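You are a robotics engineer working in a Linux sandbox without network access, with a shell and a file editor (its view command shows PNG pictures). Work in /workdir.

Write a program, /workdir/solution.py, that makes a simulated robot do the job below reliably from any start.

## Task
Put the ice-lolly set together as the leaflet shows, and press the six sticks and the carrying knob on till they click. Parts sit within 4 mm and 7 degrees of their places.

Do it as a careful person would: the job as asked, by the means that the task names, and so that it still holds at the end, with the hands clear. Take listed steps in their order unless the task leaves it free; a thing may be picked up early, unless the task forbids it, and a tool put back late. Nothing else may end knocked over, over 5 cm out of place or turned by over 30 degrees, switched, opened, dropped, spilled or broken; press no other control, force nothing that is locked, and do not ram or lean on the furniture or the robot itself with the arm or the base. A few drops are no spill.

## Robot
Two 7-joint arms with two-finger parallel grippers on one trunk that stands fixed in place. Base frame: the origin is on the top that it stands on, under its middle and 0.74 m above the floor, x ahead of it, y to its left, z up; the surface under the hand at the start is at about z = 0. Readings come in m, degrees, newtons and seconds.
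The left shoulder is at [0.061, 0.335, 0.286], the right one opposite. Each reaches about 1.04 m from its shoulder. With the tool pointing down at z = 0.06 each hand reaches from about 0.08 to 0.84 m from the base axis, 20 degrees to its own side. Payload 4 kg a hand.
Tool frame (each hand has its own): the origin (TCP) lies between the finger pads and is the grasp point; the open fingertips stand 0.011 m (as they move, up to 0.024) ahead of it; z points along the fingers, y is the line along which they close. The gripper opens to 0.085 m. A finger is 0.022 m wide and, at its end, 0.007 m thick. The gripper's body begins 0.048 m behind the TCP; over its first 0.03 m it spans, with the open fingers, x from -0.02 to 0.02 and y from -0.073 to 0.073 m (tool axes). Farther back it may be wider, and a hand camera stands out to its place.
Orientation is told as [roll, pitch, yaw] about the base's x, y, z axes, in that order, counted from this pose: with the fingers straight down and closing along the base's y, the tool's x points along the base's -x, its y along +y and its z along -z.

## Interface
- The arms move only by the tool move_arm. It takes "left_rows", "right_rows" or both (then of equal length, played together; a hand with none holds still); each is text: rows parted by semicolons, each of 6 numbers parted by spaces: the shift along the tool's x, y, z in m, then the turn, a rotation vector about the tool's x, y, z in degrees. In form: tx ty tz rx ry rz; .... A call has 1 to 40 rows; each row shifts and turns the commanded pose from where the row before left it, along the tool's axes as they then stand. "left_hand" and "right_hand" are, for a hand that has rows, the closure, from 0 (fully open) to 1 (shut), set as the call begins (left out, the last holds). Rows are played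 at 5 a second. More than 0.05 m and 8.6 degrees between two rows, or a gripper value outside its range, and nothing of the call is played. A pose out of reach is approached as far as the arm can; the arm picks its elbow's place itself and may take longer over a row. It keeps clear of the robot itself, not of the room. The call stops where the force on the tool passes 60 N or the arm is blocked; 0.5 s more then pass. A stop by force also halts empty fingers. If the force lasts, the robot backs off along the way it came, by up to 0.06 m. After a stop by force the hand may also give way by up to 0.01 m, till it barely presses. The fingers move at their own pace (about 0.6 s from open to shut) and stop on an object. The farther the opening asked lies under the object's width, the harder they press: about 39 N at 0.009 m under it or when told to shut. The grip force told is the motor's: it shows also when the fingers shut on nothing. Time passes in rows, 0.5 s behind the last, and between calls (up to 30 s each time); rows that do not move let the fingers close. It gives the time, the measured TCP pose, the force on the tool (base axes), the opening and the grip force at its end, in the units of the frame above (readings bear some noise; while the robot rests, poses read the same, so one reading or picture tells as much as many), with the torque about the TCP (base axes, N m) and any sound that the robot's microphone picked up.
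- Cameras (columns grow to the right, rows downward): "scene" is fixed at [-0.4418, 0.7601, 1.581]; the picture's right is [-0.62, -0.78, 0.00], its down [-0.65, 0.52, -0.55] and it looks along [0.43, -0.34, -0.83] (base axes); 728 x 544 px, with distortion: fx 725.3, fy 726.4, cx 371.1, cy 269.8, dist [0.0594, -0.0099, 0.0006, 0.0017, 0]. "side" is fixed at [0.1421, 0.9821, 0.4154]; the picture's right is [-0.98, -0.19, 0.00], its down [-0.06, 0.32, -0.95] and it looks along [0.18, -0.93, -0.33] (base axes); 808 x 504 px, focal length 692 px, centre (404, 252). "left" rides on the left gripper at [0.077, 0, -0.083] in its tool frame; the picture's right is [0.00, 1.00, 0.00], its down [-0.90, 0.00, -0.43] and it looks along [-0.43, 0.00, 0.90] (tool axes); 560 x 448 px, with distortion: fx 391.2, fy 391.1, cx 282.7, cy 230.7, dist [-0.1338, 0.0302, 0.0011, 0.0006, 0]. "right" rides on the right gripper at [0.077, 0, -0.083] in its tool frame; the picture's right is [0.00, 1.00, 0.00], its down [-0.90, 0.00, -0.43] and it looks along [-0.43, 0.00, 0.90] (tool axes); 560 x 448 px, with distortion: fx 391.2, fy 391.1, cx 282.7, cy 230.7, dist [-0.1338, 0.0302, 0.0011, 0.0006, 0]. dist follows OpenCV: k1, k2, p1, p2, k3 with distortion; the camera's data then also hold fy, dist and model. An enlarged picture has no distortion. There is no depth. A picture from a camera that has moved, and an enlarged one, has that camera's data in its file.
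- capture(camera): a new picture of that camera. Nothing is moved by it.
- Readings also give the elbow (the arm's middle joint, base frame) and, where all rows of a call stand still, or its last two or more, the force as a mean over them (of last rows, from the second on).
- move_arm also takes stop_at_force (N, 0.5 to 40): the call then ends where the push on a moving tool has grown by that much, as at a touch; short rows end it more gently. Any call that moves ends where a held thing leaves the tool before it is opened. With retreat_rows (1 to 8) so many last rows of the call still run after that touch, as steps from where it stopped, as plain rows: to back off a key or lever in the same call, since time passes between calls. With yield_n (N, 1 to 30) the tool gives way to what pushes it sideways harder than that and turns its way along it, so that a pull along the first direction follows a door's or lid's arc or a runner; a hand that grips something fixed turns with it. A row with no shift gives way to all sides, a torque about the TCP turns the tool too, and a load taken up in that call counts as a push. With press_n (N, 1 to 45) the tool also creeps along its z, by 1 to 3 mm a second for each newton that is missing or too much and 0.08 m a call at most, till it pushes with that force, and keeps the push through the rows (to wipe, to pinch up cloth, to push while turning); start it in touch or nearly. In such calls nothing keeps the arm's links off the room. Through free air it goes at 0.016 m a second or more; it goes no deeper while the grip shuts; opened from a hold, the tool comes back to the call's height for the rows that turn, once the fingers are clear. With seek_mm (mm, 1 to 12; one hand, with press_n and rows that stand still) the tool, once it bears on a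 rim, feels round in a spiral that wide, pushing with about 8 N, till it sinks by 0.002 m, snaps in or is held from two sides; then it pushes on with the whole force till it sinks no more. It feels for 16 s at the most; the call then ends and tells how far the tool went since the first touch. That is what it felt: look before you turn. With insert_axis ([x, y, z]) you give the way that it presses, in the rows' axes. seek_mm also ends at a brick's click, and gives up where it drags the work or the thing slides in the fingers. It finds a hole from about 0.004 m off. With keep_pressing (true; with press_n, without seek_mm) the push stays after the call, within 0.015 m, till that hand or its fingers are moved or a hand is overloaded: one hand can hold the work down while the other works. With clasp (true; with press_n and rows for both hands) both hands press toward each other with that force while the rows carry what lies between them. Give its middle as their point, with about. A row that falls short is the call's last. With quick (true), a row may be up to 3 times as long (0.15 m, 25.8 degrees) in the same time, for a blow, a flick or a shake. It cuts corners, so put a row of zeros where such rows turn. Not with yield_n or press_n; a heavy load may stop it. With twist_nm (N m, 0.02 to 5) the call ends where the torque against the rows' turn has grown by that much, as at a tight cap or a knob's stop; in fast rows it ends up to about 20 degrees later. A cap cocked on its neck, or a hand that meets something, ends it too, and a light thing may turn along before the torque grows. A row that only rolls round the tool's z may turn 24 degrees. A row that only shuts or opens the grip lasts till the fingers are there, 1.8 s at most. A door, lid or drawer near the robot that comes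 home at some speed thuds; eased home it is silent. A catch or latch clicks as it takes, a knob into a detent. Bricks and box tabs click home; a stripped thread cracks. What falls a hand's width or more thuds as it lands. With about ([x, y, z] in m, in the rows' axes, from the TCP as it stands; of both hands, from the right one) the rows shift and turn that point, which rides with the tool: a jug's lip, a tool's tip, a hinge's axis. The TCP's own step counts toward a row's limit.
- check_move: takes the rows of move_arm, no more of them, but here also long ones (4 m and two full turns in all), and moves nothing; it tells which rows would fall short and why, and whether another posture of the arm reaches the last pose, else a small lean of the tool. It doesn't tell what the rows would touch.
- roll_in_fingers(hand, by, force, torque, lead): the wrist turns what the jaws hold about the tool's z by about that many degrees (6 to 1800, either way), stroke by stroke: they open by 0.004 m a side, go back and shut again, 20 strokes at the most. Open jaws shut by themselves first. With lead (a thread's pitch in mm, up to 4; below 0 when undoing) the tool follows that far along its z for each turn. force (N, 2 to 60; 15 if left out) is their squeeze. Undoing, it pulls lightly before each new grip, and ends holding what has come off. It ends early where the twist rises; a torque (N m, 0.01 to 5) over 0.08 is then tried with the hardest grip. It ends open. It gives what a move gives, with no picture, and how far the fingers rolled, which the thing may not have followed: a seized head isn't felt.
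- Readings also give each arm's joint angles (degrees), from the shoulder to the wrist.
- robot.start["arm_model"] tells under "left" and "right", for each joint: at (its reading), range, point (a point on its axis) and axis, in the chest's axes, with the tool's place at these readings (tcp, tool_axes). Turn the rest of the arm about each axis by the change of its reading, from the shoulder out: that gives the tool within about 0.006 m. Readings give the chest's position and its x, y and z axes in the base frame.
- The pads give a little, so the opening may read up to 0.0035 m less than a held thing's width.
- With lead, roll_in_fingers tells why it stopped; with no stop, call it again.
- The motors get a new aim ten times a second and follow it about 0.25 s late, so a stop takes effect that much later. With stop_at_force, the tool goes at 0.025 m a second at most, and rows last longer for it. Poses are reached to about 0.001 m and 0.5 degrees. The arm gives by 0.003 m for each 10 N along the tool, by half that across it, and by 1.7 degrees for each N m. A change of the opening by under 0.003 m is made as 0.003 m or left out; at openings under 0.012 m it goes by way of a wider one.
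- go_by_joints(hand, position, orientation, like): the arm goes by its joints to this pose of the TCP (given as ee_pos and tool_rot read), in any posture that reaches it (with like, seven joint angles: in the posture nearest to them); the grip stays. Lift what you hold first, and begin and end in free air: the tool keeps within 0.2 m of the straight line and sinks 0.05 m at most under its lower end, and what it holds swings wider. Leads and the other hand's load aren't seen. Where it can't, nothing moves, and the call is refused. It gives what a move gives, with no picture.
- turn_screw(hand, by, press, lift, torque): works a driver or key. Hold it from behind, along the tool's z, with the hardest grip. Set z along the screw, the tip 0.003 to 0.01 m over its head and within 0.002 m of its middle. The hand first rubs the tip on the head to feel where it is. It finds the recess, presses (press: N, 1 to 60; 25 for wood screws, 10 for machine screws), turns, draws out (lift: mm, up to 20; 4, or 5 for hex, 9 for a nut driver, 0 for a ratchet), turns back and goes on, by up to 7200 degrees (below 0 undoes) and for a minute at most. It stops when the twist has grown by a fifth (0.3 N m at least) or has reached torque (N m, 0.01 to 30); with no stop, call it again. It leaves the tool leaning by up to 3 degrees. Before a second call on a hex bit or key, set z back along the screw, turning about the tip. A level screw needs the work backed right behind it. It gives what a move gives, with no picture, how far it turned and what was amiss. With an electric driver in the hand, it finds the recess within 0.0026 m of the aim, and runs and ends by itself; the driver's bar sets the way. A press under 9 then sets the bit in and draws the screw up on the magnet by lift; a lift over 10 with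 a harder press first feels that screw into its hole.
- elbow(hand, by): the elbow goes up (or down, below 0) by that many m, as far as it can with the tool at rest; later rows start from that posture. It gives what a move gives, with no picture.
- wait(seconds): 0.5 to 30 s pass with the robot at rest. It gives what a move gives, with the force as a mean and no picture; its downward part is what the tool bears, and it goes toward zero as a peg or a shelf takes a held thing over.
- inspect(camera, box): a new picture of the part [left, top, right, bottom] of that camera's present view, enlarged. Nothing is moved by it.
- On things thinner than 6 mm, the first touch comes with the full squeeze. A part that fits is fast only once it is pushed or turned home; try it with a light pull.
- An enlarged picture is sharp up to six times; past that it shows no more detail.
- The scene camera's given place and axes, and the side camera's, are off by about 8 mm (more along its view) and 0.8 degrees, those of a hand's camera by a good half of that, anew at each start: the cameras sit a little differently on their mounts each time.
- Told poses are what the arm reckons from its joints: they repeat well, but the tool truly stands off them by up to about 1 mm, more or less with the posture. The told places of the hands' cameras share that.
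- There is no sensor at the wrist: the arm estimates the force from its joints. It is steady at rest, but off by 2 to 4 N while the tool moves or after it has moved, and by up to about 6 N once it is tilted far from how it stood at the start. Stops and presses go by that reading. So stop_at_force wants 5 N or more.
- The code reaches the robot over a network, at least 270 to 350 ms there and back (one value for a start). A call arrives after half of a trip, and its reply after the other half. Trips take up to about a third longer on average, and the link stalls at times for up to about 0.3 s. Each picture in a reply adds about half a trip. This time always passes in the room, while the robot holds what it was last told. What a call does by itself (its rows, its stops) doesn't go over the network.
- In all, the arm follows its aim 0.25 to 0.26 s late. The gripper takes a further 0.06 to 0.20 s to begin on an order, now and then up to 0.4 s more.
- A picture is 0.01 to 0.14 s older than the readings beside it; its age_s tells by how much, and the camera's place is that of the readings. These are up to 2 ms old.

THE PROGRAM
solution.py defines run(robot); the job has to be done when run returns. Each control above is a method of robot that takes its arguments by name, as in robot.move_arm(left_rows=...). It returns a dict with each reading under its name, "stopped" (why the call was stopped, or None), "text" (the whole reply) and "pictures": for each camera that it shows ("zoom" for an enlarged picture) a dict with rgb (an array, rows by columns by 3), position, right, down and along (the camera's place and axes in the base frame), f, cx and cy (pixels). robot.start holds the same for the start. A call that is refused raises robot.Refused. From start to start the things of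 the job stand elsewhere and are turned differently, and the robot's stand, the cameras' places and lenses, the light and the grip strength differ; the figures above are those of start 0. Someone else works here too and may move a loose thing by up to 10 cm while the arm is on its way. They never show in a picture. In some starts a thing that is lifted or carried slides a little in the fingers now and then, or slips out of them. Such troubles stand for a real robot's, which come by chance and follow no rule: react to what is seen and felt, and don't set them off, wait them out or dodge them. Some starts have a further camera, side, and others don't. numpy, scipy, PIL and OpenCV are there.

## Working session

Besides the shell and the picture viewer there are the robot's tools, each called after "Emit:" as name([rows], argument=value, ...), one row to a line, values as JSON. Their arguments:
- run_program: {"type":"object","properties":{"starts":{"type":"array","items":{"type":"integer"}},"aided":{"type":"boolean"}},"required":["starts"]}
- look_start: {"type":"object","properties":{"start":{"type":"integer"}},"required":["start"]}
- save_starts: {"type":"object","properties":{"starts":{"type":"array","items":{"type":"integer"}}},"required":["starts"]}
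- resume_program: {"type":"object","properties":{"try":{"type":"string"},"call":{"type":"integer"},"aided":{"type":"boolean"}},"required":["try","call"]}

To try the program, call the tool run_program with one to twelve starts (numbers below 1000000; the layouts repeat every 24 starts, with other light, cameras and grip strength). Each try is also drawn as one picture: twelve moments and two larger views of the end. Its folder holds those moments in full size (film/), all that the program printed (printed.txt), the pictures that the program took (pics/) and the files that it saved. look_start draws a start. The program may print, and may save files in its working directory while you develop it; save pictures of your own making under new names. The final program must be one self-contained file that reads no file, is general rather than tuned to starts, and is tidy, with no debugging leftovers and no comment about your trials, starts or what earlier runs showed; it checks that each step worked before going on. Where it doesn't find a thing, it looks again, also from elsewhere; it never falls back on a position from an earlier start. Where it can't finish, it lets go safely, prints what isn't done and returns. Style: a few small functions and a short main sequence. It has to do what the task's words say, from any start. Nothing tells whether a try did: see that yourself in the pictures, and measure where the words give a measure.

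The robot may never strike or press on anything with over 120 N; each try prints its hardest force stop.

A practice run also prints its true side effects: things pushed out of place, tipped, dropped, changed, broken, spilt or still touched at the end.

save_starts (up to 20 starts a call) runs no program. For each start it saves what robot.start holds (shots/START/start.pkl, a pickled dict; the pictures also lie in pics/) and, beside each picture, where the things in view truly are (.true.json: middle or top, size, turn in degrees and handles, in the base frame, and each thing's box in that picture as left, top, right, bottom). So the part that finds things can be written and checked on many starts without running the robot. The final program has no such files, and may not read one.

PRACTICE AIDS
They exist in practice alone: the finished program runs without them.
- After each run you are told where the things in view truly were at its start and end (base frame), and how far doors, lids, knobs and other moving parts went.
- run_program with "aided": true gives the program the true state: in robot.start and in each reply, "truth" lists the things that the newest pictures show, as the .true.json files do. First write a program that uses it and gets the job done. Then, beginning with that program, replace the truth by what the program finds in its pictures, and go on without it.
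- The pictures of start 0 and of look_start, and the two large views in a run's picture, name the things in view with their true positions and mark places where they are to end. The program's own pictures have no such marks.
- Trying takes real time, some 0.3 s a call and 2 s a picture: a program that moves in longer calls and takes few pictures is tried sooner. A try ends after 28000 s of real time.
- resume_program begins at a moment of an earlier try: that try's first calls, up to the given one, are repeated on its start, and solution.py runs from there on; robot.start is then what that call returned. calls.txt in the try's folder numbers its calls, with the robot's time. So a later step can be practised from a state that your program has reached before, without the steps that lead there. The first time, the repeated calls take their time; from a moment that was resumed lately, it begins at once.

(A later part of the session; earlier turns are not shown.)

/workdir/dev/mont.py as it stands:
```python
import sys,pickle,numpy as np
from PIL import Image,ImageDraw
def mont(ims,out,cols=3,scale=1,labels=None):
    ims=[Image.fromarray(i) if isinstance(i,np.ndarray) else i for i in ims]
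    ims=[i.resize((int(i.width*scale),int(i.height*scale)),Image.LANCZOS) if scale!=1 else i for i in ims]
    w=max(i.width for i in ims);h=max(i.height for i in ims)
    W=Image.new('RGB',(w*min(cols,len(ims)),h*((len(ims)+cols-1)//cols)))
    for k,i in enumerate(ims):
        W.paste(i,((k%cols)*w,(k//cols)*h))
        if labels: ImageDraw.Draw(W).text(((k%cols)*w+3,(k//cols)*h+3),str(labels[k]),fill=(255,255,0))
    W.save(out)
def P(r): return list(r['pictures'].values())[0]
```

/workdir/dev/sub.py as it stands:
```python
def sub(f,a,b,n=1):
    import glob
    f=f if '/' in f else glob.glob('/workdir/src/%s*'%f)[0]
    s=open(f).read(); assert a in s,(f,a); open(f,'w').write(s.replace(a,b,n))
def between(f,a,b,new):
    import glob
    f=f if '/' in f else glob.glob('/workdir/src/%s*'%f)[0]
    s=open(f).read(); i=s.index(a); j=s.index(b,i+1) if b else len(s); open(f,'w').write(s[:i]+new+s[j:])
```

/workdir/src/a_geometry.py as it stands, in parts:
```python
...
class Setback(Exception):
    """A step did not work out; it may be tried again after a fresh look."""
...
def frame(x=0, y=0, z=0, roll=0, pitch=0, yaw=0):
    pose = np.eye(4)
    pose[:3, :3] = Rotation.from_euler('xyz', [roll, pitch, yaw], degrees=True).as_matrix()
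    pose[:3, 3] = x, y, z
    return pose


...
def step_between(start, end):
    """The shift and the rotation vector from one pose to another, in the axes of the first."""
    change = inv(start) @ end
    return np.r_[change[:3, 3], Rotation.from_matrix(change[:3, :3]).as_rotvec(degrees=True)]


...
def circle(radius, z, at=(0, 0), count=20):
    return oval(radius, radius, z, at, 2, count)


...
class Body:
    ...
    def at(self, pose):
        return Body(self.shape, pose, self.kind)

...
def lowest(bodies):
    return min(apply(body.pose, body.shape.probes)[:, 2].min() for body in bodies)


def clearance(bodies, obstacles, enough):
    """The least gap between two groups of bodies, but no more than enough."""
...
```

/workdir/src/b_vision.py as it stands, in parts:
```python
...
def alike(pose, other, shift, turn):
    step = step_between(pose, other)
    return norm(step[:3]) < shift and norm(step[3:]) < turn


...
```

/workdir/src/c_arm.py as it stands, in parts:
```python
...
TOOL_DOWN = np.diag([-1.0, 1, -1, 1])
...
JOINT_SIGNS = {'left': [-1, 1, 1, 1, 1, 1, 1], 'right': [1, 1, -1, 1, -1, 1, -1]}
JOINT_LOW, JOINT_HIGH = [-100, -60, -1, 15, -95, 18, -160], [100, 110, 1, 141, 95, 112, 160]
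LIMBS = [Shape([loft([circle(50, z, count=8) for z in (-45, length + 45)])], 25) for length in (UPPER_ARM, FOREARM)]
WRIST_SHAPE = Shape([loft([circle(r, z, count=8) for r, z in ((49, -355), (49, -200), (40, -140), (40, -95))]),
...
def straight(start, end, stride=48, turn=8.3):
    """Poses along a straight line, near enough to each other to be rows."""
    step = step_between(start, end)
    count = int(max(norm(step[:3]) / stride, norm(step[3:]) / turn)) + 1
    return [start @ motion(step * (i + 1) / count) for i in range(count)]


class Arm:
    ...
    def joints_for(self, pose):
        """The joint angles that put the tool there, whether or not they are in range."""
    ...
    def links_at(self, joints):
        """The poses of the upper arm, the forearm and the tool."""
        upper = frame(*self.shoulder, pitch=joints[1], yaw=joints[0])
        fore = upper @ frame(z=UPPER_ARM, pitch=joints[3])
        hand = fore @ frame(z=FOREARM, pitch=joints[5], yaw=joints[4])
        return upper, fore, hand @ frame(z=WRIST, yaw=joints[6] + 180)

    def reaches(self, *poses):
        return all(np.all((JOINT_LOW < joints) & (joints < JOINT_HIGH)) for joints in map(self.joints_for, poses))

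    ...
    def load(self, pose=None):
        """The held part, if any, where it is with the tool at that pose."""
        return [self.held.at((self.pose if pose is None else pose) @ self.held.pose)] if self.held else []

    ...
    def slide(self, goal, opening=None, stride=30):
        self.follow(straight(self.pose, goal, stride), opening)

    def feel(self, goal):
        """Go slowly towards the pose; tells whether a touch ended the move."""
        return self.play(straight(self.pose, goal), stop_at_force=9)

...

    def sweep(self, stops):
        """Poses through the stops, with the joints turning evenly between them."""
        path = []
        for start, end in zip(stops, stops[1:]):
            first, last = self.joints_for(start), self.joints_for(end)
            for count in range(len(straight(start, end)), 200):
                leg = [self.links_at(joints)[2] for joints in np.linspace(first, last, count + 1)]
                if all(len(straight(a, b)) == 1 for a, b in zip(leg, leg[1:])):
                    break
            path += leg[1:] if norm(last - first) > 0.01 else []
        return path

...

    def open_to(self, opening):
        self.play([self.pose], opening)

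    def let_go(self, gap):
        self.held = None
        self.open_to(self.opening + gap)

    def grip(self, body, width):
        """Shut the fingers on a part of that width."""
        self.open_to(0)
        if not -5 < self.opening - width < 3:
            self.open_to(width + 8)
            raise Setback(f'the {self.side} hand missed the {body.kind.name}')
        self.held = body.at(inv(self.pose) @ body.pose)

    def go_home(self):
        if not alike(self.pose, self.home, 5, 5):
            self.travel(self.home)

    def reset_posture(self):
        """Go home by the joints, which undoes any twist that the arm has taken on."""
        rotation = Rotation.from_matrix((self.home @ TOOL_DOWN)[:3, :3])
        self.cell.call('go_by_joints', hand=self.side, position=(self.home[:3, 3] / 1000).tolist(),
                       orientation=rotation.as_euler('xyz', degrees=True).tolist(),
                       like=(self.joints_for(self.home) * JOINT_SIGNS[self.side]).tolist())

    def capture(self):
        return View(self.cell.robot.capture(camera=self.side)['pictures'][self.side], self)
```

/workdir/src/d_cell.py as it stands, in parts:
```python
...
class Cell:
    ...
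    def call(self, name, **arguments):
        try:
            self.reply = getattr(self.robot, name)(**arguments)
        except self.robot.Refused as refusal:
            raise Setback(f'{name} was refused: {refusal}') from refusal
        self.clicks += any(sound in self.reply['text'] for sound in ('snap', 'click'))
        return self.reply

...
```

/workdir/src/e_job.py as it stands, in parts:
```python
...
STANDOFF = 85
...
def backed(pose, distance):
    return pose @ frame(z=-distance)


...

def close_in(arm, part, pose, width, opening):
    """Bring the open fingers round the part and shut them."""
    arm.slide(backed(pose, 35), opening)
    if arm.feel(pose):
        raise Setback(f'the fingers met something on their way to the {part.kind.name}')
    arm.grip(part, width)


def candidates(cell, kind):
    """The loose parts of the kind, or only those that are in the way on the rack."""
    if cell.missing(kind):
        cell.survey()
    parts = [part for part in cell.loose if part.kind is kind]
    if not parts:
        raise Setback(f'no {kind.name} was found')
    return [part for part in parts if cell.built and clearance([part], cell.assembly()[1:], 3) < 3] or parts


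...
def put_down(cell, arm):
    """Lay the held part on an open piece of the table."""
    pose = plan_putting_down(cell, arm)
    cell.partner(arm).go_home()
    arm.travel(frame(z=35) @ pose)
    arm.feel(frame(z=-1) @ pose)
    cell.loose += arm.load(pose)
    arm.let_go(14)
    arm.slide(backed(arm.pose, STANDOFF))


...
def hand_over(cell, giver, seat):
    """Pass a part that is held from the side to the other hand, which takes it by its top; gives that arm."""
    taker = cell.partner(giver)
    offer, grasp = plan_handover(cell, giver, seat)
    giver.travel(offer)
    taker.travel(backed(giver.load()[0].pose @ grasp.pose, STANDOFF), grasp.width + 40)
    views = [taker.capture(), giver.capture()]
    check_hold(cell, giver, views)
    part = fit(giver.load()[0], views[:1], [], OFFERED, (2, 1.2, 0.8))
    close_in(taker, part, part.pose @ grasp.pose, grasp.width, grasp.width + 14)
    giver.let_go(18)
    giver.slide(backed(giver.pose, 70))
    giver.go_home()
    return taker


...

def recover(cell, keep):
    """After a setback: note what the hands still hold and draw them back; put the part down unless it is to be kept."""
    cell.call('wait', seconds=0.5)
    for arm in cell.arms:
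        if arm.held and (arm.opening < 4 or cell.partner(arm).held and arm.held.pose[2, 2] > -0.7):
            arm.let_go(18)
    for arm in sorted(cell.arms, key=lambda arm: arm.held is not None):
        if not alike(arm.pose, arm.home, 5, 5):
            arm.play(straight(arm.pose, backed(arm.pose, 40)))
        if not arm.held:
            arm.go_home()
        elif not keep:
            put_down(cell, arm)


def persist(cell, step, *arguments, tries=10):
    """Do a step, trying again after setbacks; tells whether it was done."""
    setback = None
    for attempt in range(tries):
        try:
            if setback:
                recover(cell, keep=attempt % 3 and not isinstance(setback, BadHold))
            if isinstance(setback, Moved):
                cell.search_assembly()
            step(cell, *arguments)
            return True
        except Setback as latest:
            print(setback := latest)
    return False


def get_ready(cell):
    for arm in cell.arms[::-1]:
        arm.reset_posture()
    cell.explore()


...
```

```bash
cd /workdir; python3 dev/build.py; ls dev; cat dev/debug.py; cat dev/build.py; cat dev/sub.py; cat dev/L; ls runs | tail -30; df -h /workdir | tail -1
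```

```text
1334 lines
L
base.py
build.py
cam0l.pkl
cam0r.pkl
debug.py
g1.py
geo.py
kin.py
m1.py
m2.py
m3.py
m4.py
mo.py
mont.py
off.py
p1.py
p2.py
p3.py
rect.py
st1.py
sub.py
t_gbj.py
t_survey.py
top.py
v1.py
v2.py
v3.py
v4.py
v5.py
v6.py
v7.py
v8.py
v9.py
# ---- development only
import pickle as _pk, time as _tm, traceback as _tb, re as _re
_log = open('log.txt', 'w'); _n = [0]; _t0 = _tm.time(); _cell = []; _print = print
def _show(p): return ' '.join('%.1f' % v for v in np.r_[p[:3, 3], Rotation.from_matrix(p[:3, :3]).as_euler('xyz', degrees=True)])
def _v(a): return ' '.join('%.1f' % v for v in a)
def dbg(*a): _print('%3d %5.0f' % (_n[0], _cell[0].reply['time'] if _cell else 0), *a, file=_log, flush=True)
def print(*a): dbg('PRINT', *a); _print('%.0f' % _cell[0].reply['time'], *a)
_init = Cell.__init__
def _i(s, r): _init(s, r); _cell.append(s)
Cell.__init__ = _i
_call = Cell.call
def _c(s, name, **k):
    _n[0] += 1; r = _call(s, name, **k)
    side = k.get('hand') or ('left' if 'left_rows' in k else 'right'); a = s.arms[side == 'left']
    extra = ' '.join('%s=%.2g' % (x[-5:], y) for x, y in k.items() if 'rows' not in x and x not in ('like', 'position', 'orientation', 'hand', 'insert_axis'))
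    txt = [l for l in r['text'].splitlines() if not _re.match(r'(left|right|time|chest)', l)]
    dbg(' .', name.replace('move_arm', ''), side[0].upper(), k.get(side + '_rows', '').count(';') + 1, extra, _v(a.pose[:3, 3]), 'w%.1f' % a.opening, 'F', _v(a.read('ft_force')), 'q', str(a.read('joint angles').round().astype(int).tolist()).replace(' ', ''), 'ey%.0f' % (a.read('elbow')[1] * 1000), ' | '.join(txt))
    return r
_play = Arm.play
def _pl(s, poses, *a, **k):
    r = _play(s, poses, *a, **k); e = step_between(poses[-1], s.pose)
    if norm(e[:3]) > 2.2 or norm(e[3:]) > 1: dbg('   off', _v(e))
    return r
Arm.play = _pl
Cell.call = _c
_cap = Arm.capture
def _cp(s):
    _n[0] += 1; v = _cap(s); v.n = _n[0]; c = s.cell
    pack = lambda bs: [(b.kind.name, b.pose) for b in bs if b and b.kind]
    _pk.dump(dict(side=s.side, pic=v.picture, reply={k: x for k, x in c.reply.items() if k != 'pictures'}, cam=[a.camera_error for a in c.arms], things=pack(c.things()), held=pack(s.load()), other=pack(c.partner(s).load())), open('v%03d.pkl' % v.n, 'wb'))
    return v
Arm.capture = _cp
def _draw(v, b, others, name):
    im = v.picture['rgb'].copy(); p, _ = v.outline(b); p = p[v.shows(p, others)]
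    for u in v.project(p): cv2.circle(im, (int(u[0] * 16), int(u[1] * 16)), 8, (255, 0, 0), -1, cv2.LINE_AA, 4)
    cv2.imwrite('o%03d_%s.jpg' % (v.n, name.replace(' ', '_')), im[..., ::-1])
_refit = refit
def refit(body, views, others, slack, pivot=None):
    r = _refit(body, views, others, slack, pivot); b = r or body
    dbg('refit', body.kind.name, 'v%d' % views[0].n, 'sup %.2f' % support(b, views, others), 'NONE' if r is None else 'd ' + _v(step_between(body.pose, r.pose)), 'at', _show(b.pose))
    for v in views if len(views) <= 3 else (): _draw(v, b, others, body.kind.name)
    return r
_find = find
def find(kind, views, others, *a):
    t = _tm.time(); r = _find(kind, views, others, *a)
    dbg('find', kind.name, '%.0fs' % (_tm.time() - t), ['%.2f %s' % (support(b, views, others), _show(b.pose)) for b in r]); return r
def _wrap(name, fmt):
    f = globals()[name]
    def g(*a, **k):
        t = _tm.time(); r = f(*a, **k); dbg(name, '%.1fs' % (_tm.time() - t), fmt(r, *a)); return r
    globals()[name] = g
_wrap('plan_picking', lambda r, *a: r[1] and ('%.0f' % r[0], r[1][0].kind.name, _show(r[1][0].pose), r[1][1].side, r[1][2].width, r[1][3], _show(r[1][4] @ TOOL_DOWN)))
_wrap('plan_handover', lambda r, *a: (_show(r[0] @ TOOL_DOWN), r[1].width))
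_wrap('check_hold', lambda r, c, arm, v: _show(arm.held.pose @ TOOL_DOWN))
_wrap('target', lambda r, c, seat, v: _v(step_between(c.stand.pose @ seat.pose, r)))
_wrap('plan_putting_down', lambda r, *a: _show(r @ TOOL_DOWN))
_wrap('room', lambda r, *a: a)
_run = run
def run(robot):
    try: _run(robot)
    except Exception: dbg(_tb.format_exc()); raise
    finally: _print('real %.0f' % (_tm.time() - _t0))
import sys,glob,os
os.chdir('/workdir')
parts=[open(f).read() for f in sorted(glob.glob('src/[a-e]_*.py'))]
src=''.join(parts).rstrip()+'\n'
for extra in sys.argv[1:]: src+='\n\n'+open(extra).read()
open('solution.py','w').write(src); print(len(src.splitlines()),'lines')
def sub(f,a,b,n=1):
    import glob
    f=f if '/' in f else glob.glob('/workdir/src/%s*'%f)[0]
    s=open(f).read(); assert a in s,(f,a); open(f,'w').write(s.replace(a,b,n))
def between(f,a,b,new):
    import glob
    f=f if '/' in f else glob.glob('/workdir/src/%s*'%f)[0]
    s=open(f).read(); i=s.index(a); j=s.index(b,i+1) if b else len(s); open(f,'w').write(s[:i]+new+s[j:])
#!/bin/bash
# L run start t0 t1 [width]
awk -v a=$3 -v b=$4 '$2>=a && $2<=b' /workdir/runs/$(printf %03d $1)_start$2/log.txt | grep -v "   off" | sed 's/ head pan.*//; s/ q \[.*\] ey[-0-9]*//' | cut -c1-${5:-170}
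008_start7
008_start8
008_start9
009_start0
009_start2
010_start0
010_start1
010_start10
010_start11
010_start2
010_start3
010_start4
010_start5
010_start6
010_start7
010_start8
010_start9
011_start12
011_start13
011_start14
011_start15
011_start16
011_start17
011_start18
011_start19
011_start20
011_start21
011_start22
011_start23
012_start20
/dev/vda        252G  3.6G   78G   5% /
```

```bash
cd /workdir; cat dev/p1.py; cat dev/off.py; cat dev/v6.py; cat dev/mo.py; cat dev/t_gbj.py; ls runs/011_start12 | head -20; cat runs/012_start*/printed.txt | head -40
```

```text
from v5 import *
class R_: pass
def fake(c,arm,pose,w):
    c.reply=dict(c.reply); s=arm.side
    c.reply[s+'_width']=w/1000; c.reply[s+'_ee_pos']=pose[:3,3]/1000; c.reply[s+'_tool_rot']=Rotation.from_matrix((pose@TOOL_DOWN)[:3,:3]).as_euler('xyz',degrees=True)
    c.reply[s+'_elbow']=arm.links_at(arm.joints_for(pose))[1][:3,3]/1000
def simulate(c):
    out=[]; later=copy(c); later.loose=[]
    for part in [p for p in c.loose if not upright(p)]:
        later.built=[seat for seat in seats() if part.kind in STICKS or seat.kind not in CLICKING]
        a=plan_picking(later,[part],seats()[0])[0]; b,ch=plan_picking(c,[part])
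        if a>b+DETOUR:
            part,arm,g,op,pose=ch; c.loose.remove(part); arm.held=part.at(inv(pose)@part.pose); fake(c,arm,frame(z=70)@pose,g.width)
            p=plan_putting_down(c,arm); c.loose+=arm.load(p); arm.held=None; out.append('EARLY %s %.0f>%.0f w%.1f'%(part.kind.name,a,b,g.width))
    for seat in seats():
      for attempt in range(3):
        try:
            t=time.time(); cost,ch=plan_picking(c,[p for p in c.loose if p.kind is seat.kind],seat)
            if cost==np.inf: raise Setback('no '+seat.kind.name)
            part,arm,g,op,pose=ch; c.loose.remove(part)
            o='%s%s w%.0f+%.0f t%.0f c%.0f'%(seat.kind.name[0]+seat.kind.name.split()[-1][0],arm.side[0].upper(),g.width,op-g.width,np.degrees(np.arccos(-pose[2,2].clip(-1,1))),clearance(arm.bodies(pose,op),surroundings(c,arm),30))
            arm.held=part.at(inv(pose)@part.pose); fake(c,arm,pose,g.width); up=plan_lifting(c,arm)[-1]; a=norm((up-pose)[:2,3])
            if a>1: o+=' aside%.0f'%a
            fake(c,arm,up,g.width)
            try:
                if arm.held.pose[2,2]>-.7: off,g2=plan_handover(c,arm,seat); o+=' H'
                elif plan_setting(c,arm,seat,inv(arm.held.pose),g.width)[0]==np.inf: raise BadHold()
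            except BadHold:
                p=plan_putting_down(c,arm); c.loose+=arm.load(p); out.append(o+' DOWN(%.0f,%.0f) %.0fs'%(*p[:2,3],time.time()-t)); arm.held=None; continue
            arm.held=None
            if 'c30' not in o and clearance(arm.bodies(pose,op),surroundings(c,arm),30)<5 or 'aside' in o or time.time()-t>4: out.append(o+' %.0fs'%(time.time()-t))
        except Setback as e: out.append('**'+str(e))
        break
      c.built.append(seat)
    return out
if __name__=='__main__':
  for s in range(12):
    c0,vs,good,bad=cached(s); R_.start=c0.reply; c=Cell(R_); c.stand=good[0]
    if c.stand.pose[0,1]<0: c.stand=c.stand.at(c.stand.pose@frame(yaw=180))
    c.fixtures=[b for b in good if b.kind in(LEAFLET,MOULD_BLOCK,STICK_BLOCK)]; c.loose=[b for b in good if b.kind in PART_COUNTS]
    c.fixtures+=[Body(Shape([box((-120,120),(-62,62),(-18,-2))],4),r.pose) for r in c.loose if r.kind is RACK]
    c.room=room(652 if s in(1,11) else 702,-580 if s in(4,9,10) else -530); t=time.time(); out=simulate(c)
    print(s,'%.0fs'%(time.time()-t),'; '.join(out),flush=True)
"""offline harness"""
import sys,glob,pickle,json,time,os
sys.path.insert(0,'/workdir/dev'); os.chdir('/workdir')
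from mont import mont
exec(compile(''.join(open(f).read() for f in sorted(glob.glob('src/[a-e]_*.py'))),'ALL','exec'))
np.set_printoptions(suppress=True,linewidth=200,precision=2)
class FakeCell:
    def __init__(s): s.arms=[Arm(s,'left'),Arm(s,'right')]
    def partner(s,a): return s.arms[a is s.arms[0]]
def load(folder):
    c=FakeCell(); vs=[]
    for e in pickle.load(open(folder+'/log.pkl','rb')):
        c.reply=e['reply']; v=View(e['pic'],c.arms[e['side']=='right']); v.tag=e['tag']; vs.append(v)
    return c,vs
NAMES={'lolly stand':STAND,'lolly rack':RACK,'yellow lolly mould':YELLOW_MOULD,'pink lolly mould':PINK_MOULD,'green lolly stick':GREEN_STICK,'white lolly stick':WHITE_STICK,'carrying knob':KNOB,'leaflet':LEAFLET,'mould block':MOULD_BLOCK,'stick block':STICK_BLOCK}
def truebody(t):
    k=NAMES[t['name']]; p=frame(*np.array(t['centre'])*1000,roll=t['tilt'],yaw=t['yaw']+(90 if k is LEAFLET else 0))@frame(*-k.shape.centre)
    return Body(k.shape,p,k)
def truth(s):
    things={}
    for f in glob.glob(f'shots/{s%24}/pics/*.true.json'):
        for t in json.load(open(f))['things']: things[(t['name'],tuple(t['centre']))]=t
    return [truebody(t) for t in things.values() if t['name'] in NAMES]
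def draw(v,bodies,others=None,scale=1):
    im=cv2.resize(v.picture['rgb'],None,fx=scale,fy=scale,interpolation=cv2.INTER_CUBIC)
    for b in bodies:
        p,_=v.outline(b); p=p[v.shows(p,[o for o in (bodies if others is None else others) if o is not b])]
        for u in (v.project(p)+.5)*scale-.5: cv2.circle(im,(int(u[0]*16),int(u[1]*16)),8,(255,0,0),-1,cv2.LINE_AA,4)
    return im
def show(p): return np.r_[p[:3,3],Rotation.from_matrix(p[:3,:3]).as_euler('xyz',degrees=True)].round(1)

COL={'blue':(40,130,200),'green':(30,150,40),'pink':(230,80,140),'yellow':(220,190,0),'wood':(190,140,80),'white':(170,170,170)}
def plan_view(bodies,marks=(),sc=0.5):
    im=np.full((int(780*sc),int(1280*sc),3),255,np.uint8)
    P=lambda p:(np.c_[(700-p[:,1])*sc,(760-p[:,0])*sc]*16).astype(np.int32)
    for b in bodies:
        for piece in b.shape.pieces:
            cv2.polylines(im,[cv2.convexHull(P(apply(b.pose,piece)))],True,COL[b.kind.colour] if b.kind else (0,0,0),1,cv2.LINE_AA,4)
    for m in marks: cv2.circle(im,tuple(P(m.centre[None])[0].tolist()),int(60*sc*16),(255,0,0),1,cv2.LINE_AA,4)
    return im
from v5 import *
import resource
class R_: pass
# the real explore() on stored pictures
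for s in map(int,sys.argv[1:]):
    t0=time.process_time(); c0,vs,good,bad=cached(s); R_.start=c0.reply; c=Cell(R_)
    for v in vs: v.arm=c.arms[v.arm.side=='left']
    for a in c.arms: a.go_home=lambda:None
    cal={a:[v for v in vs if v.arm is a and v.tag=='cal'] for a in c.arms}
    c.survey_with=lambda a:[v for v in vs if v.arm is a and v.tag=='survey']; c.look=lambda a,*x:cal[a].pop(0)
    t1=time.process_time(); c.explore(); sv=[v for v in vs if v.tag=='survey']; out=[]
    T={}
    for f in glob.glob(f'shots/{s%24}/pics/*.true.json'):
        for t in json.load(open(f))['things']:
            if t['name'] in NAMES: T[tuple(t['centre'])]=NAMES[t['name']]
    for b in c.things():
        if not b.kind or b.kind.large and b.kind is not RACK: continue
        e=min([norm(np.array(p)*(1000 if max(p)<5 else 1)-b.centre) for p,k in T.items() if k is b.kind]+[999]); sp=support(b,sv,c.things(b))
        if e>3.5 or sp<.4: out.append('%s e%.0f s%.2f m%.2f %s'%(b.kind.name,e,sp,merit(b,sv,c.things(b)),b.centre.round()))
    print(s,'explore %.0fs'%(time.process_time()-t1),'MB',resource.getrusage(0).ru_maxrss//1024,len(c.loose),'blk %.0f'%show(c.fixtures[1].pose)[5],out,flush=True)
import sys,glob,cv2
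sys.path.insert(0,'/workdir/dev')
from mont import mont
# mo.py run:start:n ...
ims=[];lab=[]
for a in sys.argv[1:]:
    r,s,n=a.split(':')
    for f in sorted(glob.glob('/workdir/runs/%03d_start%s/o%03d_*.jpg'%(int(r),s,int(n))))[:2]:
        ims.append(cv2.imread(f)[...,::-1].copy()); lab.append(s+' '+f.split('/')[-1][:-4])
mont(ims,'/workdir/v/a.png',3 if len(ims)>4 else 2,labels=lab)

def run(robot):
    cell = Cell(robot); R, L = cell.arms
    def go(arm, pose, tag):
        rot = Rotation.from_matrix((pose @ TOOL_DOWN)[:3, :3]); like = arm.joints_for(pose) * JOINT_SIGNS[arm.side]
        t = cell.reply['time']; q0 = arm.read('joint angles')
        try:
            r = cell.call('go_by_joints', hand=arm.side, position=(pose[:3, 3] / 1000).tolist(), orientation=rot.as_euler('xyz', degrees=True).tolist(), like=like.tolist())
            print(tag, 'dt %.1f' % (r['time'] - t), 'dq %.0f' % abs(arm.read('joint angles') - q0).max(), 'like', like.round(), 'got', arm.read('joint angles').round(), 'off', step_between(pose, arm.pose).round(1), [l for l in r['text'].splitlines() if not l.startswith(('left', 'right', 'time', 'chest'))])
        except Setback as e:
            print(tag, e)
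    P = lambda x, y, z, r=0, p=0, yaw=180: frame(x, y, z, r, p, yaw) @ TOOL_DOWN
    cell.call('wait', seconds=0.5)
    go(L, L.home, 'Lhome'); go(R, R.home, 'Rhome')
    go(R, P(568, -240, 150, 0, 0, -65), 'pick')
    go(R, P(257.8, -18.7, 228.7, -72.3, 51.2, -128.9), 'offer')
    go(R, P(568, -240, 150, 0, 0, 100), 'pick2')
    go(R, P(560, -240, 150, 0, 0, 100), 'small')
    go(R, P(560, -330, 40, 0, 0, 180), 'low1')
    go(R, P(200, -200, 40, 0, 0, 180), 'low2 across the block')
    go(R, P(200, -200, 170, 0, 0, 180), 'up')
    go(R, P(378, -200, 30, 0, 0, 180), 'into block')
    go(R, P(378, -200, 170, 0, 0, 180), 'up')
    go(R, P(378, -510, 170, 0, 0, 180), 'into wall')
    go(R, R.home, 'Rhome')
    go(L, P(443, 85, 360, 0, 0, 180), 'cabinet')
    go(L, P(233, -288, 120, 0, 0, 230), 'across')
    go(L, L.home, 'Lhome')
calls.txt
film
film.png
log.txt
o040_rack.jpg
o047_stand.jpg
o049_rack.jpg
o055_rack.jpg
o058_yellow_mould.jpg
o064_rack.jpg
o064_yellow_mould.jpg
o066_rack.jpg
o066_yellow_mould.jpg
o072_rack.jpg
o072_yellow_mould.jpg
o074_yellow_mould.jpg
o081_rack.jpg
o081_yellow_mould.jpg
o087_rack.jpg
o087_yellow_mould.jpg
Lhome dt 10.6 dq 190 like [-34.   5.   0. 109.  -0.  66.  34.] got [-33.   5.   2. 108.  -0.  67.  34.] off [-0.2 -0.6 -0.4 -0.2  0.  -0.1] []
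Rhome dt 6.9 dq 116 like [-17.  -1.  -0. 115.   0.  66.  17.] got [ -2.  -1.  15. 115.   0.  66.  17.] off [ 0.  -0.4 -0.5  0.3  0.1 -0. ] []
pick dt 5.4 dq 87 like [ 10.  36.  -0.  86.  -0.  58. 105.] got [  8.  36.  -3.  85.   2.  58. 103.] off [ 0.1 -0.  -0.2  0.1 -0.2 -0.1] []
offer dt 4.2 dq 63 like [ 10.  44.  -0. 118. -61.  87. 127.] got [  9.  44.  -2. 118. -61.  86. 127.] off [-0.3 -0.1 -0.2 -0.3 -0.1 -0.2] []
pick2 dt 11.9 dq 216 like [ 10.  36.  -0.  86.  -0.  58. -90.] got [ 10.  36.  -0.  85.   0.  58. -90.] off [ 0.  -0.2 -0.3 -0.2 -0.1 -0.1] []
small dt 1.1 dq 2 like [ 10.  35.  -0.  87.  -0.  57. -90.] got [ 10.  36.  -0.  87.   0.  58. -90.] off [ 0.1 -0.2  0.5 -0.2 -0.1 -0.2] []
low1 dt 5.6 dq 90 like [ 0. 44. -0. 95. -0. 41. -0.] got [-0. 44.  0. 95. -0. 41.  0.] off [ 0.  -0.2  0.2 -0.  -0.1 -0.1] []
low2 across the block go_by_joints was refused: it found no way there; nothing moved
up dt 3.5 dq 48 like [ 43.  -4.  -0. 140.  -0.  44. -43.] got [ 34.  -4.  -8. 140.  -1.  44. -41.] off [-0.4  0.3  0.   0.   0.  -0.1] []
into block dt 2.5 dq 29 like [ 22.  34.  -0. 126.  -0.  20. -22.] got [ 20.  26.  -4. 127.  -1.  27. -23.] off [-25.7 -10.7 -48.    2.3  -1.    0.7] ['stops so far: 1, the hardest at 60 N', 'stopped (right hand): the force on the tool passed its limit at 60 N (the readings are from after the stop); the commanded pose is now the measured one']
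up dt 2.1 dq 20 like [ 22.  15.  -0. 117.  -0.  48. -22.] got [ 22.  15.   0. 117.  -0.  48. -22.] off [ 0.3 -0.1  0.1  0.2  0.   0.3] ['stops so far: 1, the hardest at 60 N']
into wall dt 3.6 dq 47 like [-30.  18.  -0. 113.   0.  49.  30.] got [-24.  17.   0. 114.   1.  48.  25.] off [ 12.5 -28.6  -1.5  -0.9   0.2  -0.9] ['stops so far: 1, the hardest at 60 N']
Rhome dt 2.0 dq 18 like [-17.  -1.  -0. 115.   0.  66.  17.] got [-20.  -1.  -4. 115.  -0.  66.  17.] off [ 0.2 -0.1 -0.4 -0.   0.1  0.1] ['stops so far: 1, the hardest at 60 N']
cabinet dt 3.4 dq 48 like [ 33.  20.   0.  73.   0.  88. -33.] got [ 12.  15.  -1.  83.   0.  81. -14.] off [ 2.690e+01 -1.474e+02  2.450e+01 -1.000e-01  0.000e+00 -1.000e-01] ['the left forearm leant on something, up to 35 N', 'stops so far: 2, the hardest at 60 N', 'stopped (left hand): the arm was blocked; the commanded pose is now the measured one']
across dt 6.5 dq 110 like [  74.   55.    0.   54.    0.   72. -124.] got [  75.   55.    1.   53.   -1.   72. -124.] off [-0.   0.   0.1  0.1  0.1  0.2] ['stops so far: 2, the hardest at 60 N']
Lhome dt 9.0 dq 158 like [-34.   5.   0. 109.  -0.  66.  34.] got [-30.   5.   5. 109.  -1.  67.  34.] off [ 0.  -0.2  0.  -0.2 -0.1 -0.3] ['stops so far: 2, the hardest at 60 N']
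```

```bash
cd /workdir; grep -h -i "left the\|slip\|thud" runs/0{08,09,10,11}_start*/log.txt | sed 's/ q \[.*\] ey[-0-9]*//' | cut -c1-200 | awk '!s[$2$3]++' | head -30; python3 - <<'E'
import sys,glob,pickle
sys.path.insert(0,'dev')
from mont import mont
ims=[];lab=[]
for s in (12,14,15,17,18,20,21,22,23):
    fs=sorted(glob.glob(f'runs/011_start{s}/v*.pkl')); d=pickle.load(open(fs[3 if s%2 else 1],'rb')); ims.append(d['pic']['rgb'][::3,::3].copy()); lab.append(str(s))
for s in (0,5,9):
    import cv2; ims.append(cv2.resize(cv2.imread(glob.glob(f'shots/{s}/pics/*scene.png')[0])[...,::-1],(187,150))); lab.append('sc%d'%s)
ims=[cv2.resize(i,(280,224)) for i in ims]
mont(ims,'v/a.png',4,labels=lab)
E
```

```text
 48   134  .  R 5  226.5 327.9 114.8 w0.0 F 0.0 0.2 -0.1 stopped in row 5 (right hand): the held thing left the tool; the commanded pose is now the measured one
 48   134 PRINT the right arm was stopped: stopped in row 5 (right hand): the held thing left the tool; the commanded pose is now the measured one
124   262  .  L 8  283.4 77.9 247.2 w38.0 F 1.2 -1.3 0.6 head pan, tilt: [4.8, 61.4] | stopped in row 6 (left hand): the held thing left the tool; the commanded pose is now the measured one
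124   262 PRINT the left arm was stopped: stopped in row 6 (left hand): the held thing left the tool; the commanded pose is now the measured one
157   332  .  L 40  337.6 388.1 220.8 w0.0 F 0.4 0.1 1.1 heard: thud | stopped in row 31 (left hand): the held thing left the tool; the commanded pose is now the measured one
157   332 PRINT the left arm was stopped: stopped in row 31 (left hand): the held thing left the tool; the commanded pose is now the measured one
179   405  .  L 5  232.8 -288.1 95.5 w0.0 F 0.4 0.2 1.4 stopped in row 5 (left hand): the held thing left the tool; the commanded pose is now the measured one
179   405 PRINT the left arm was stopped: stopped in row 5 (left hand): the held thing left the tool; the commanded pose is now the measured one
 63   162  .  L 5  231.9 334.7 128.6 w0.0 F 1.4 -0.7 0.0 stopped in row 5 (left hand): the held thing left the tool; the commanded pose is now the measured one
 63   162 PRINT the left arm was stopped: stopped in row 5 (left hand): the held thing left the tool; the commanded pose is now the measured one
236   489  .  R 26  460.0 -376.0 236.1 w37.1 F -0.9 -0.3 1.2 heard: thud | stopped in row 6 (right hand): the held thing left the tool; the commanded pose is now the measured one
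236   489 PRINT the right arm was stopped: stopped in row 6 (right hand): the held thing left the tool; the commanded pose is now the measured onegrep: runs/008_start*/log.txt: No such file or directory
```

View /workdir/v/a.png

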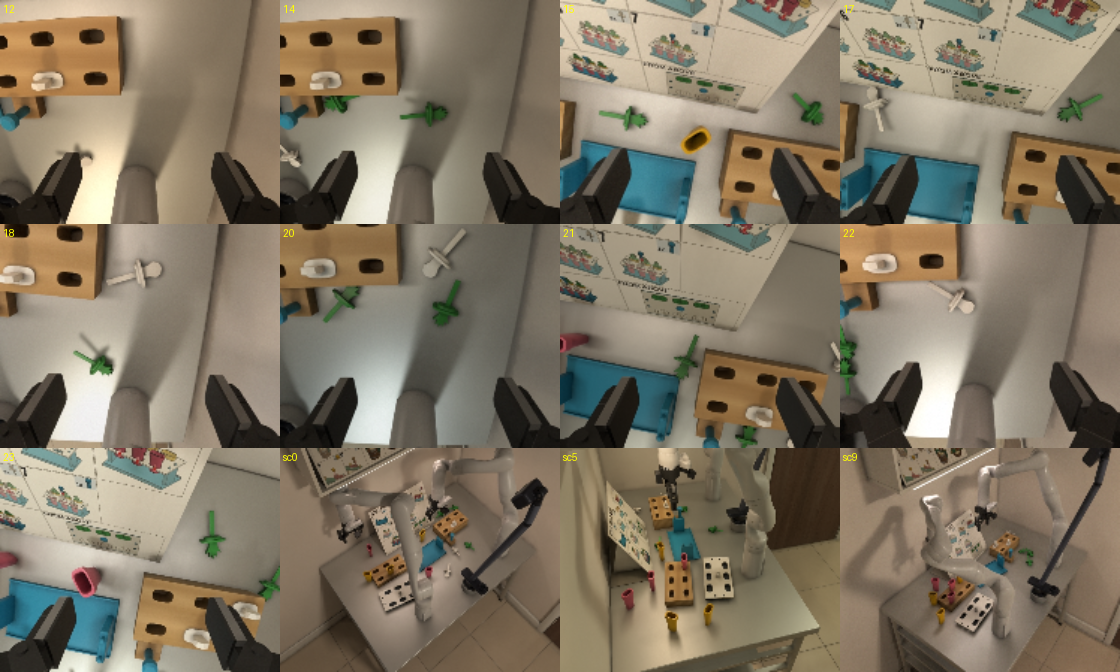

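```bash
cd /workdir; cp -r src src_bak2; python3 - <<'E'
import sys; sys.path.insert(0,'dev')
from sub import *
sub('c_', "circle(50, z, count=8) for z in (-45, length + 45)", "circle(62, z, count=8) for z in (-50, length + 50)")
between('c_', "    def sweep(self, stops):", "    def open_to(", '''    def swing(self, pose):
        """Go to the pose by the joints, which also brings the elbow to where it is reckoned with."""
        rotation = Rotation.from_matrix((pose @ TOOL_DOWN)[:3, :3])
        reply = self.cell.call('go_by_joints', hand=self.side, position=(pose[:3, 3] / 1000).tolist(),
                               orientation=rotation.as_euler('xyz', degrees=True).tolist(),
                               like=(self.joints_for(pose) * JOINT_SIGNS[self.side]).tolist())
        if reply['stopped']:
            raise Setback(f'the {self.side} arm was stopped: {reply["stopped"]}')

    def sweep(self, stops, stride):
        """Poses through the stops, with the joints turning evenly and none by more than the stride at a time."""
        joints = [self.joints_for(stop) for stop in stops]
        return [self.links_at(each)[2] for first, last in zip(joints, joints[1:])
                for each in np.linspace(first, last, int(abs(last - first).max() / stride) + 2)[1:]]

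    def routes(self, start, goal, opening):
        """Stops for the swing between a lift from the start and a descent to the goal; low and direct ones first."""
        def raised(pose, floor):
            return frame(z=max(0, floor - lowest(self.bodies(pose, opening)[:2] + self.load(pose)))) @ pose

        halfway = self.links_at((self.joints_for(start) + self.joints_for(goal)) / 2)[2]
        places = product((240, 340, 440), np.array([-150, 0, 150, 300, 450]) * self.outward, [halfway[2, 3]])
        shifts = sorted((np.subtract(place, halfway[:3, 3]) for place in places), key=norm)[:8]
        if norm(step_between(start, goal)) < 50:
            yield [start, goal]
        for vias in [[]] + [[frame(*shift) @ halfway] for shift in shifts] + [[self.home]]:
            for floor in 115, 150, 185, 220:
                stops = [raised(stop, floor) for stop in (start, *vias, goal)]
                if self.reaches(*stops[np.allclose(stops[0], start):]):
                    yield stops

    def travel(self, goal, opening=None):
        """Go to a pose by a way that keeps clear of everything."""
        start, obstacles, wide = self.pose, self.cell.obstacles(self), max(self.opening, opening or 0)

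        def room(pose):
            bodies = self.bodies(pose, wide) + self.load(pose)
            return min(clearance(bodies, obstacles, 25), lowest(bodies))

        def wanted(pose):
            return min(22, *(space - 2 + norm(pose[:3, 3] - end[:3, 3]) / 8 for end, space in ends))

        ends, best = [(end, room(end)) for end in (start, goal)], (15, None)
        for stops in self.routes(start, goal, wide):
            lack = 0
            for pose in self.sweep(stops, 3) + straight(start, stops[0], 30) + straight(stops[-1], goal, 30):
                if (lack := max(lack, wanted(pose) - room(pose))) >= best[0]:
                    break
            else:
                best = lack, stops
            if lack == 0:
                break
        if not (stops := best[1]):
            raise Setback(f'the {self.side} arm has no clear way')
        if not alike(start, stops[0], 1, 1):
            self.slide(stops[0])
        for pose in self.sweep(stops, 50):
            self.swing(pose)
        self.slide(goal, opening)

''')
between('c_', "    def grip(self", "    def go_home", '''    def grip(self, body, width):
        """Shut the fingers on a part of that width; tells whether they found it."""
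        self.open_to(0)
        if max(1, width - 6.5) < self.opening < width + 3:
            self.held = body.at(inv(self.pose) @ body.pose)
        return self.held is not None

''')
between('c_', "    def reset_posture", "    def capture", "")
sub('e_', "arm.reset_posture()", "arm.swing(arm.home)")
between('e_', "def close_in(", "def candidates(", '''def close_in(arm, part, pose, width, opening):
    """Bring the open fingers round the part and shut them; if that fails, draw back."""
    start = arm.pose
    arm.slide(backed(pose, 35), opening)
    if arm.feel(pose) or not arm.grip(part, width):
        arm.open_to(opening)
        arm.slide(start)
        raise Setback(f'the {arm.side} hand did not get hold of the {part.kind.name}')


''')
between('e_', "def recover(", "def persist(", '''def recover(cell, keep):
    """After a setback: note what the hands still hold, and send free ones home; a part may be kept in the hand."""
    cell.call('wait', seconds=0.5)
    for arm in cell.arms:
        if arm.held and arm.opening < 1:
            arm.held = None
    if all(arm.held for arm in cell.arms):
        give_up_hold(max(cell.arms, key=lambda arm: arm.held.pose[2, 2]))
    for arm in sorted(cell.arms, key=lambda arm: arm.held is not None):
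        if not arm.held:
            arm.go_home()
        elif not keep:
            put_down(cell, arm)


''')
sub('e_', '''    giver.let_go(18)
    giver.slide(backed(giver.pose, 70))
    giver.go_home()
''', '''    giver.withdraw(18)
    giver.go_home()
''')
sub('e_', "give_up_hold(max(cell.arms, key=lambda arm: arm.held.pose[2, 2]))", "max(cell.arms, key=lambda arm: arm.held.pose[2, 2]).withdraw(18)")
sub('e_', '''    arm.let_go(14)
    arm.slide(backed(arm.pose, STANDOFF))
''', '''    arm.withdraw(14)
''')
sub('c_', "    def grip(self", '''    def withdraw(self, gap):
        """Let go and draw the hand back along its fingers."""
        self.let_go(gap)
        self.slide(self.pose @ frame(z=-70))

    def grip(self''')
E
grep -n "held\b" src/e_job.py | wc -l; grep -h -A3 "left the tool" runs/011_start*/log.txt | sed 's/ q \[.*\] ey[-0-9]*//' | grep -v PRINT | cut -c1-120 | head -24
```

```text
33
124   262  .  L 8  283.4 77.9 247.2 w38.0 F 1.2 -1.3 0.6 head pan, tilt: [4.8, 61.4] | stopped in row 6 (left hand): the
124   262    off 37.5 -7.8 -45.1 0.1 0.1 0.0
125   264  . wait R 1 conds=0.5 329.6 -409.6 269.0 w85.1 F -1.4 0.9 -0.1 head pan, tilt: [4.8, 61.4]
126   265  .  L 1 _hand=0.78 283.7 78.0 247.2 w18.8 F 1.6 -1.1 0.8 head pan, tilt: [4.8, 61.4]
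127   266  .  L 1  283.1 77.9 288.1 w18.8 F 2.1 -1.0 -0.8 head pan, tilt: [4.8, 61.4]
--
157   332  .  L 40  337.6 388.1 220.8 w0.0 F 0.4 0.1 1.1 heard: thud | stopped in row 31 (left hand): the held thing lef
157   332    off -81.5 87.7 -378.6 67.1 -27.0 -51.2
158   333  . wait R 1 conds=0.5 328.9 -409.9 269.5 w85.3 F -0.1 0.3 0.6 
159   334  .  L 1 _hand=0.78 337.5 388.1 220.9 w18.8 F 0.6 0.5 0.1 
160   335  .  L 1  342.5 400.4 258.5 w18.8 F -0.7 0.9 0.2 
--
179   405  .  L 5  232.8 -288.1 95.5 w0.0 F 0.4 0.2 1.4 stopped in row 5 (left hand): the held thing left the tool; the 
179   405    off -0.1 -0.1 19.9 0.0 0.0 -0.1
180   407  . wait R 1 conds=0.5 329.7 -409.7 268.8 w66.0 F -1.0 1.5 0.9 
181   408  .  L 1 _hand=0.78 232.8 -288.2 95.5 w18.8 F 0.4 0.4 1.7 
182   410  .  L 1  232.3 -287.6 134.7 w18.8 F 0.1 0.6 1.9 
--
 63   162  .  L 5  231.9 334.7 128.6 w0.0 F 1.4 -0.7 0.0 stopped in row 5 (left hand): the held thing left the tool; the
 64   163  . wait R 1 conds=0.5 330.2 -409.2 270.5 w23.3 F -1.6 -0.3 0.3 
 65   165  .  L 1 _hand=0.78 231.8 334.8 128.5 w18.7 F 1.6 -1.0 0.3 
 66   166  .  L 1  243.2 341.3 166.6 w18.7 F 1.2 -0.1 0.9 
--
236   489  .  R 26  460.0 -376.0 236.1 w37.1 F -0.9 -0.3 1.2 heard: thud | stopped in row 6 (right hand): the held thing
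```

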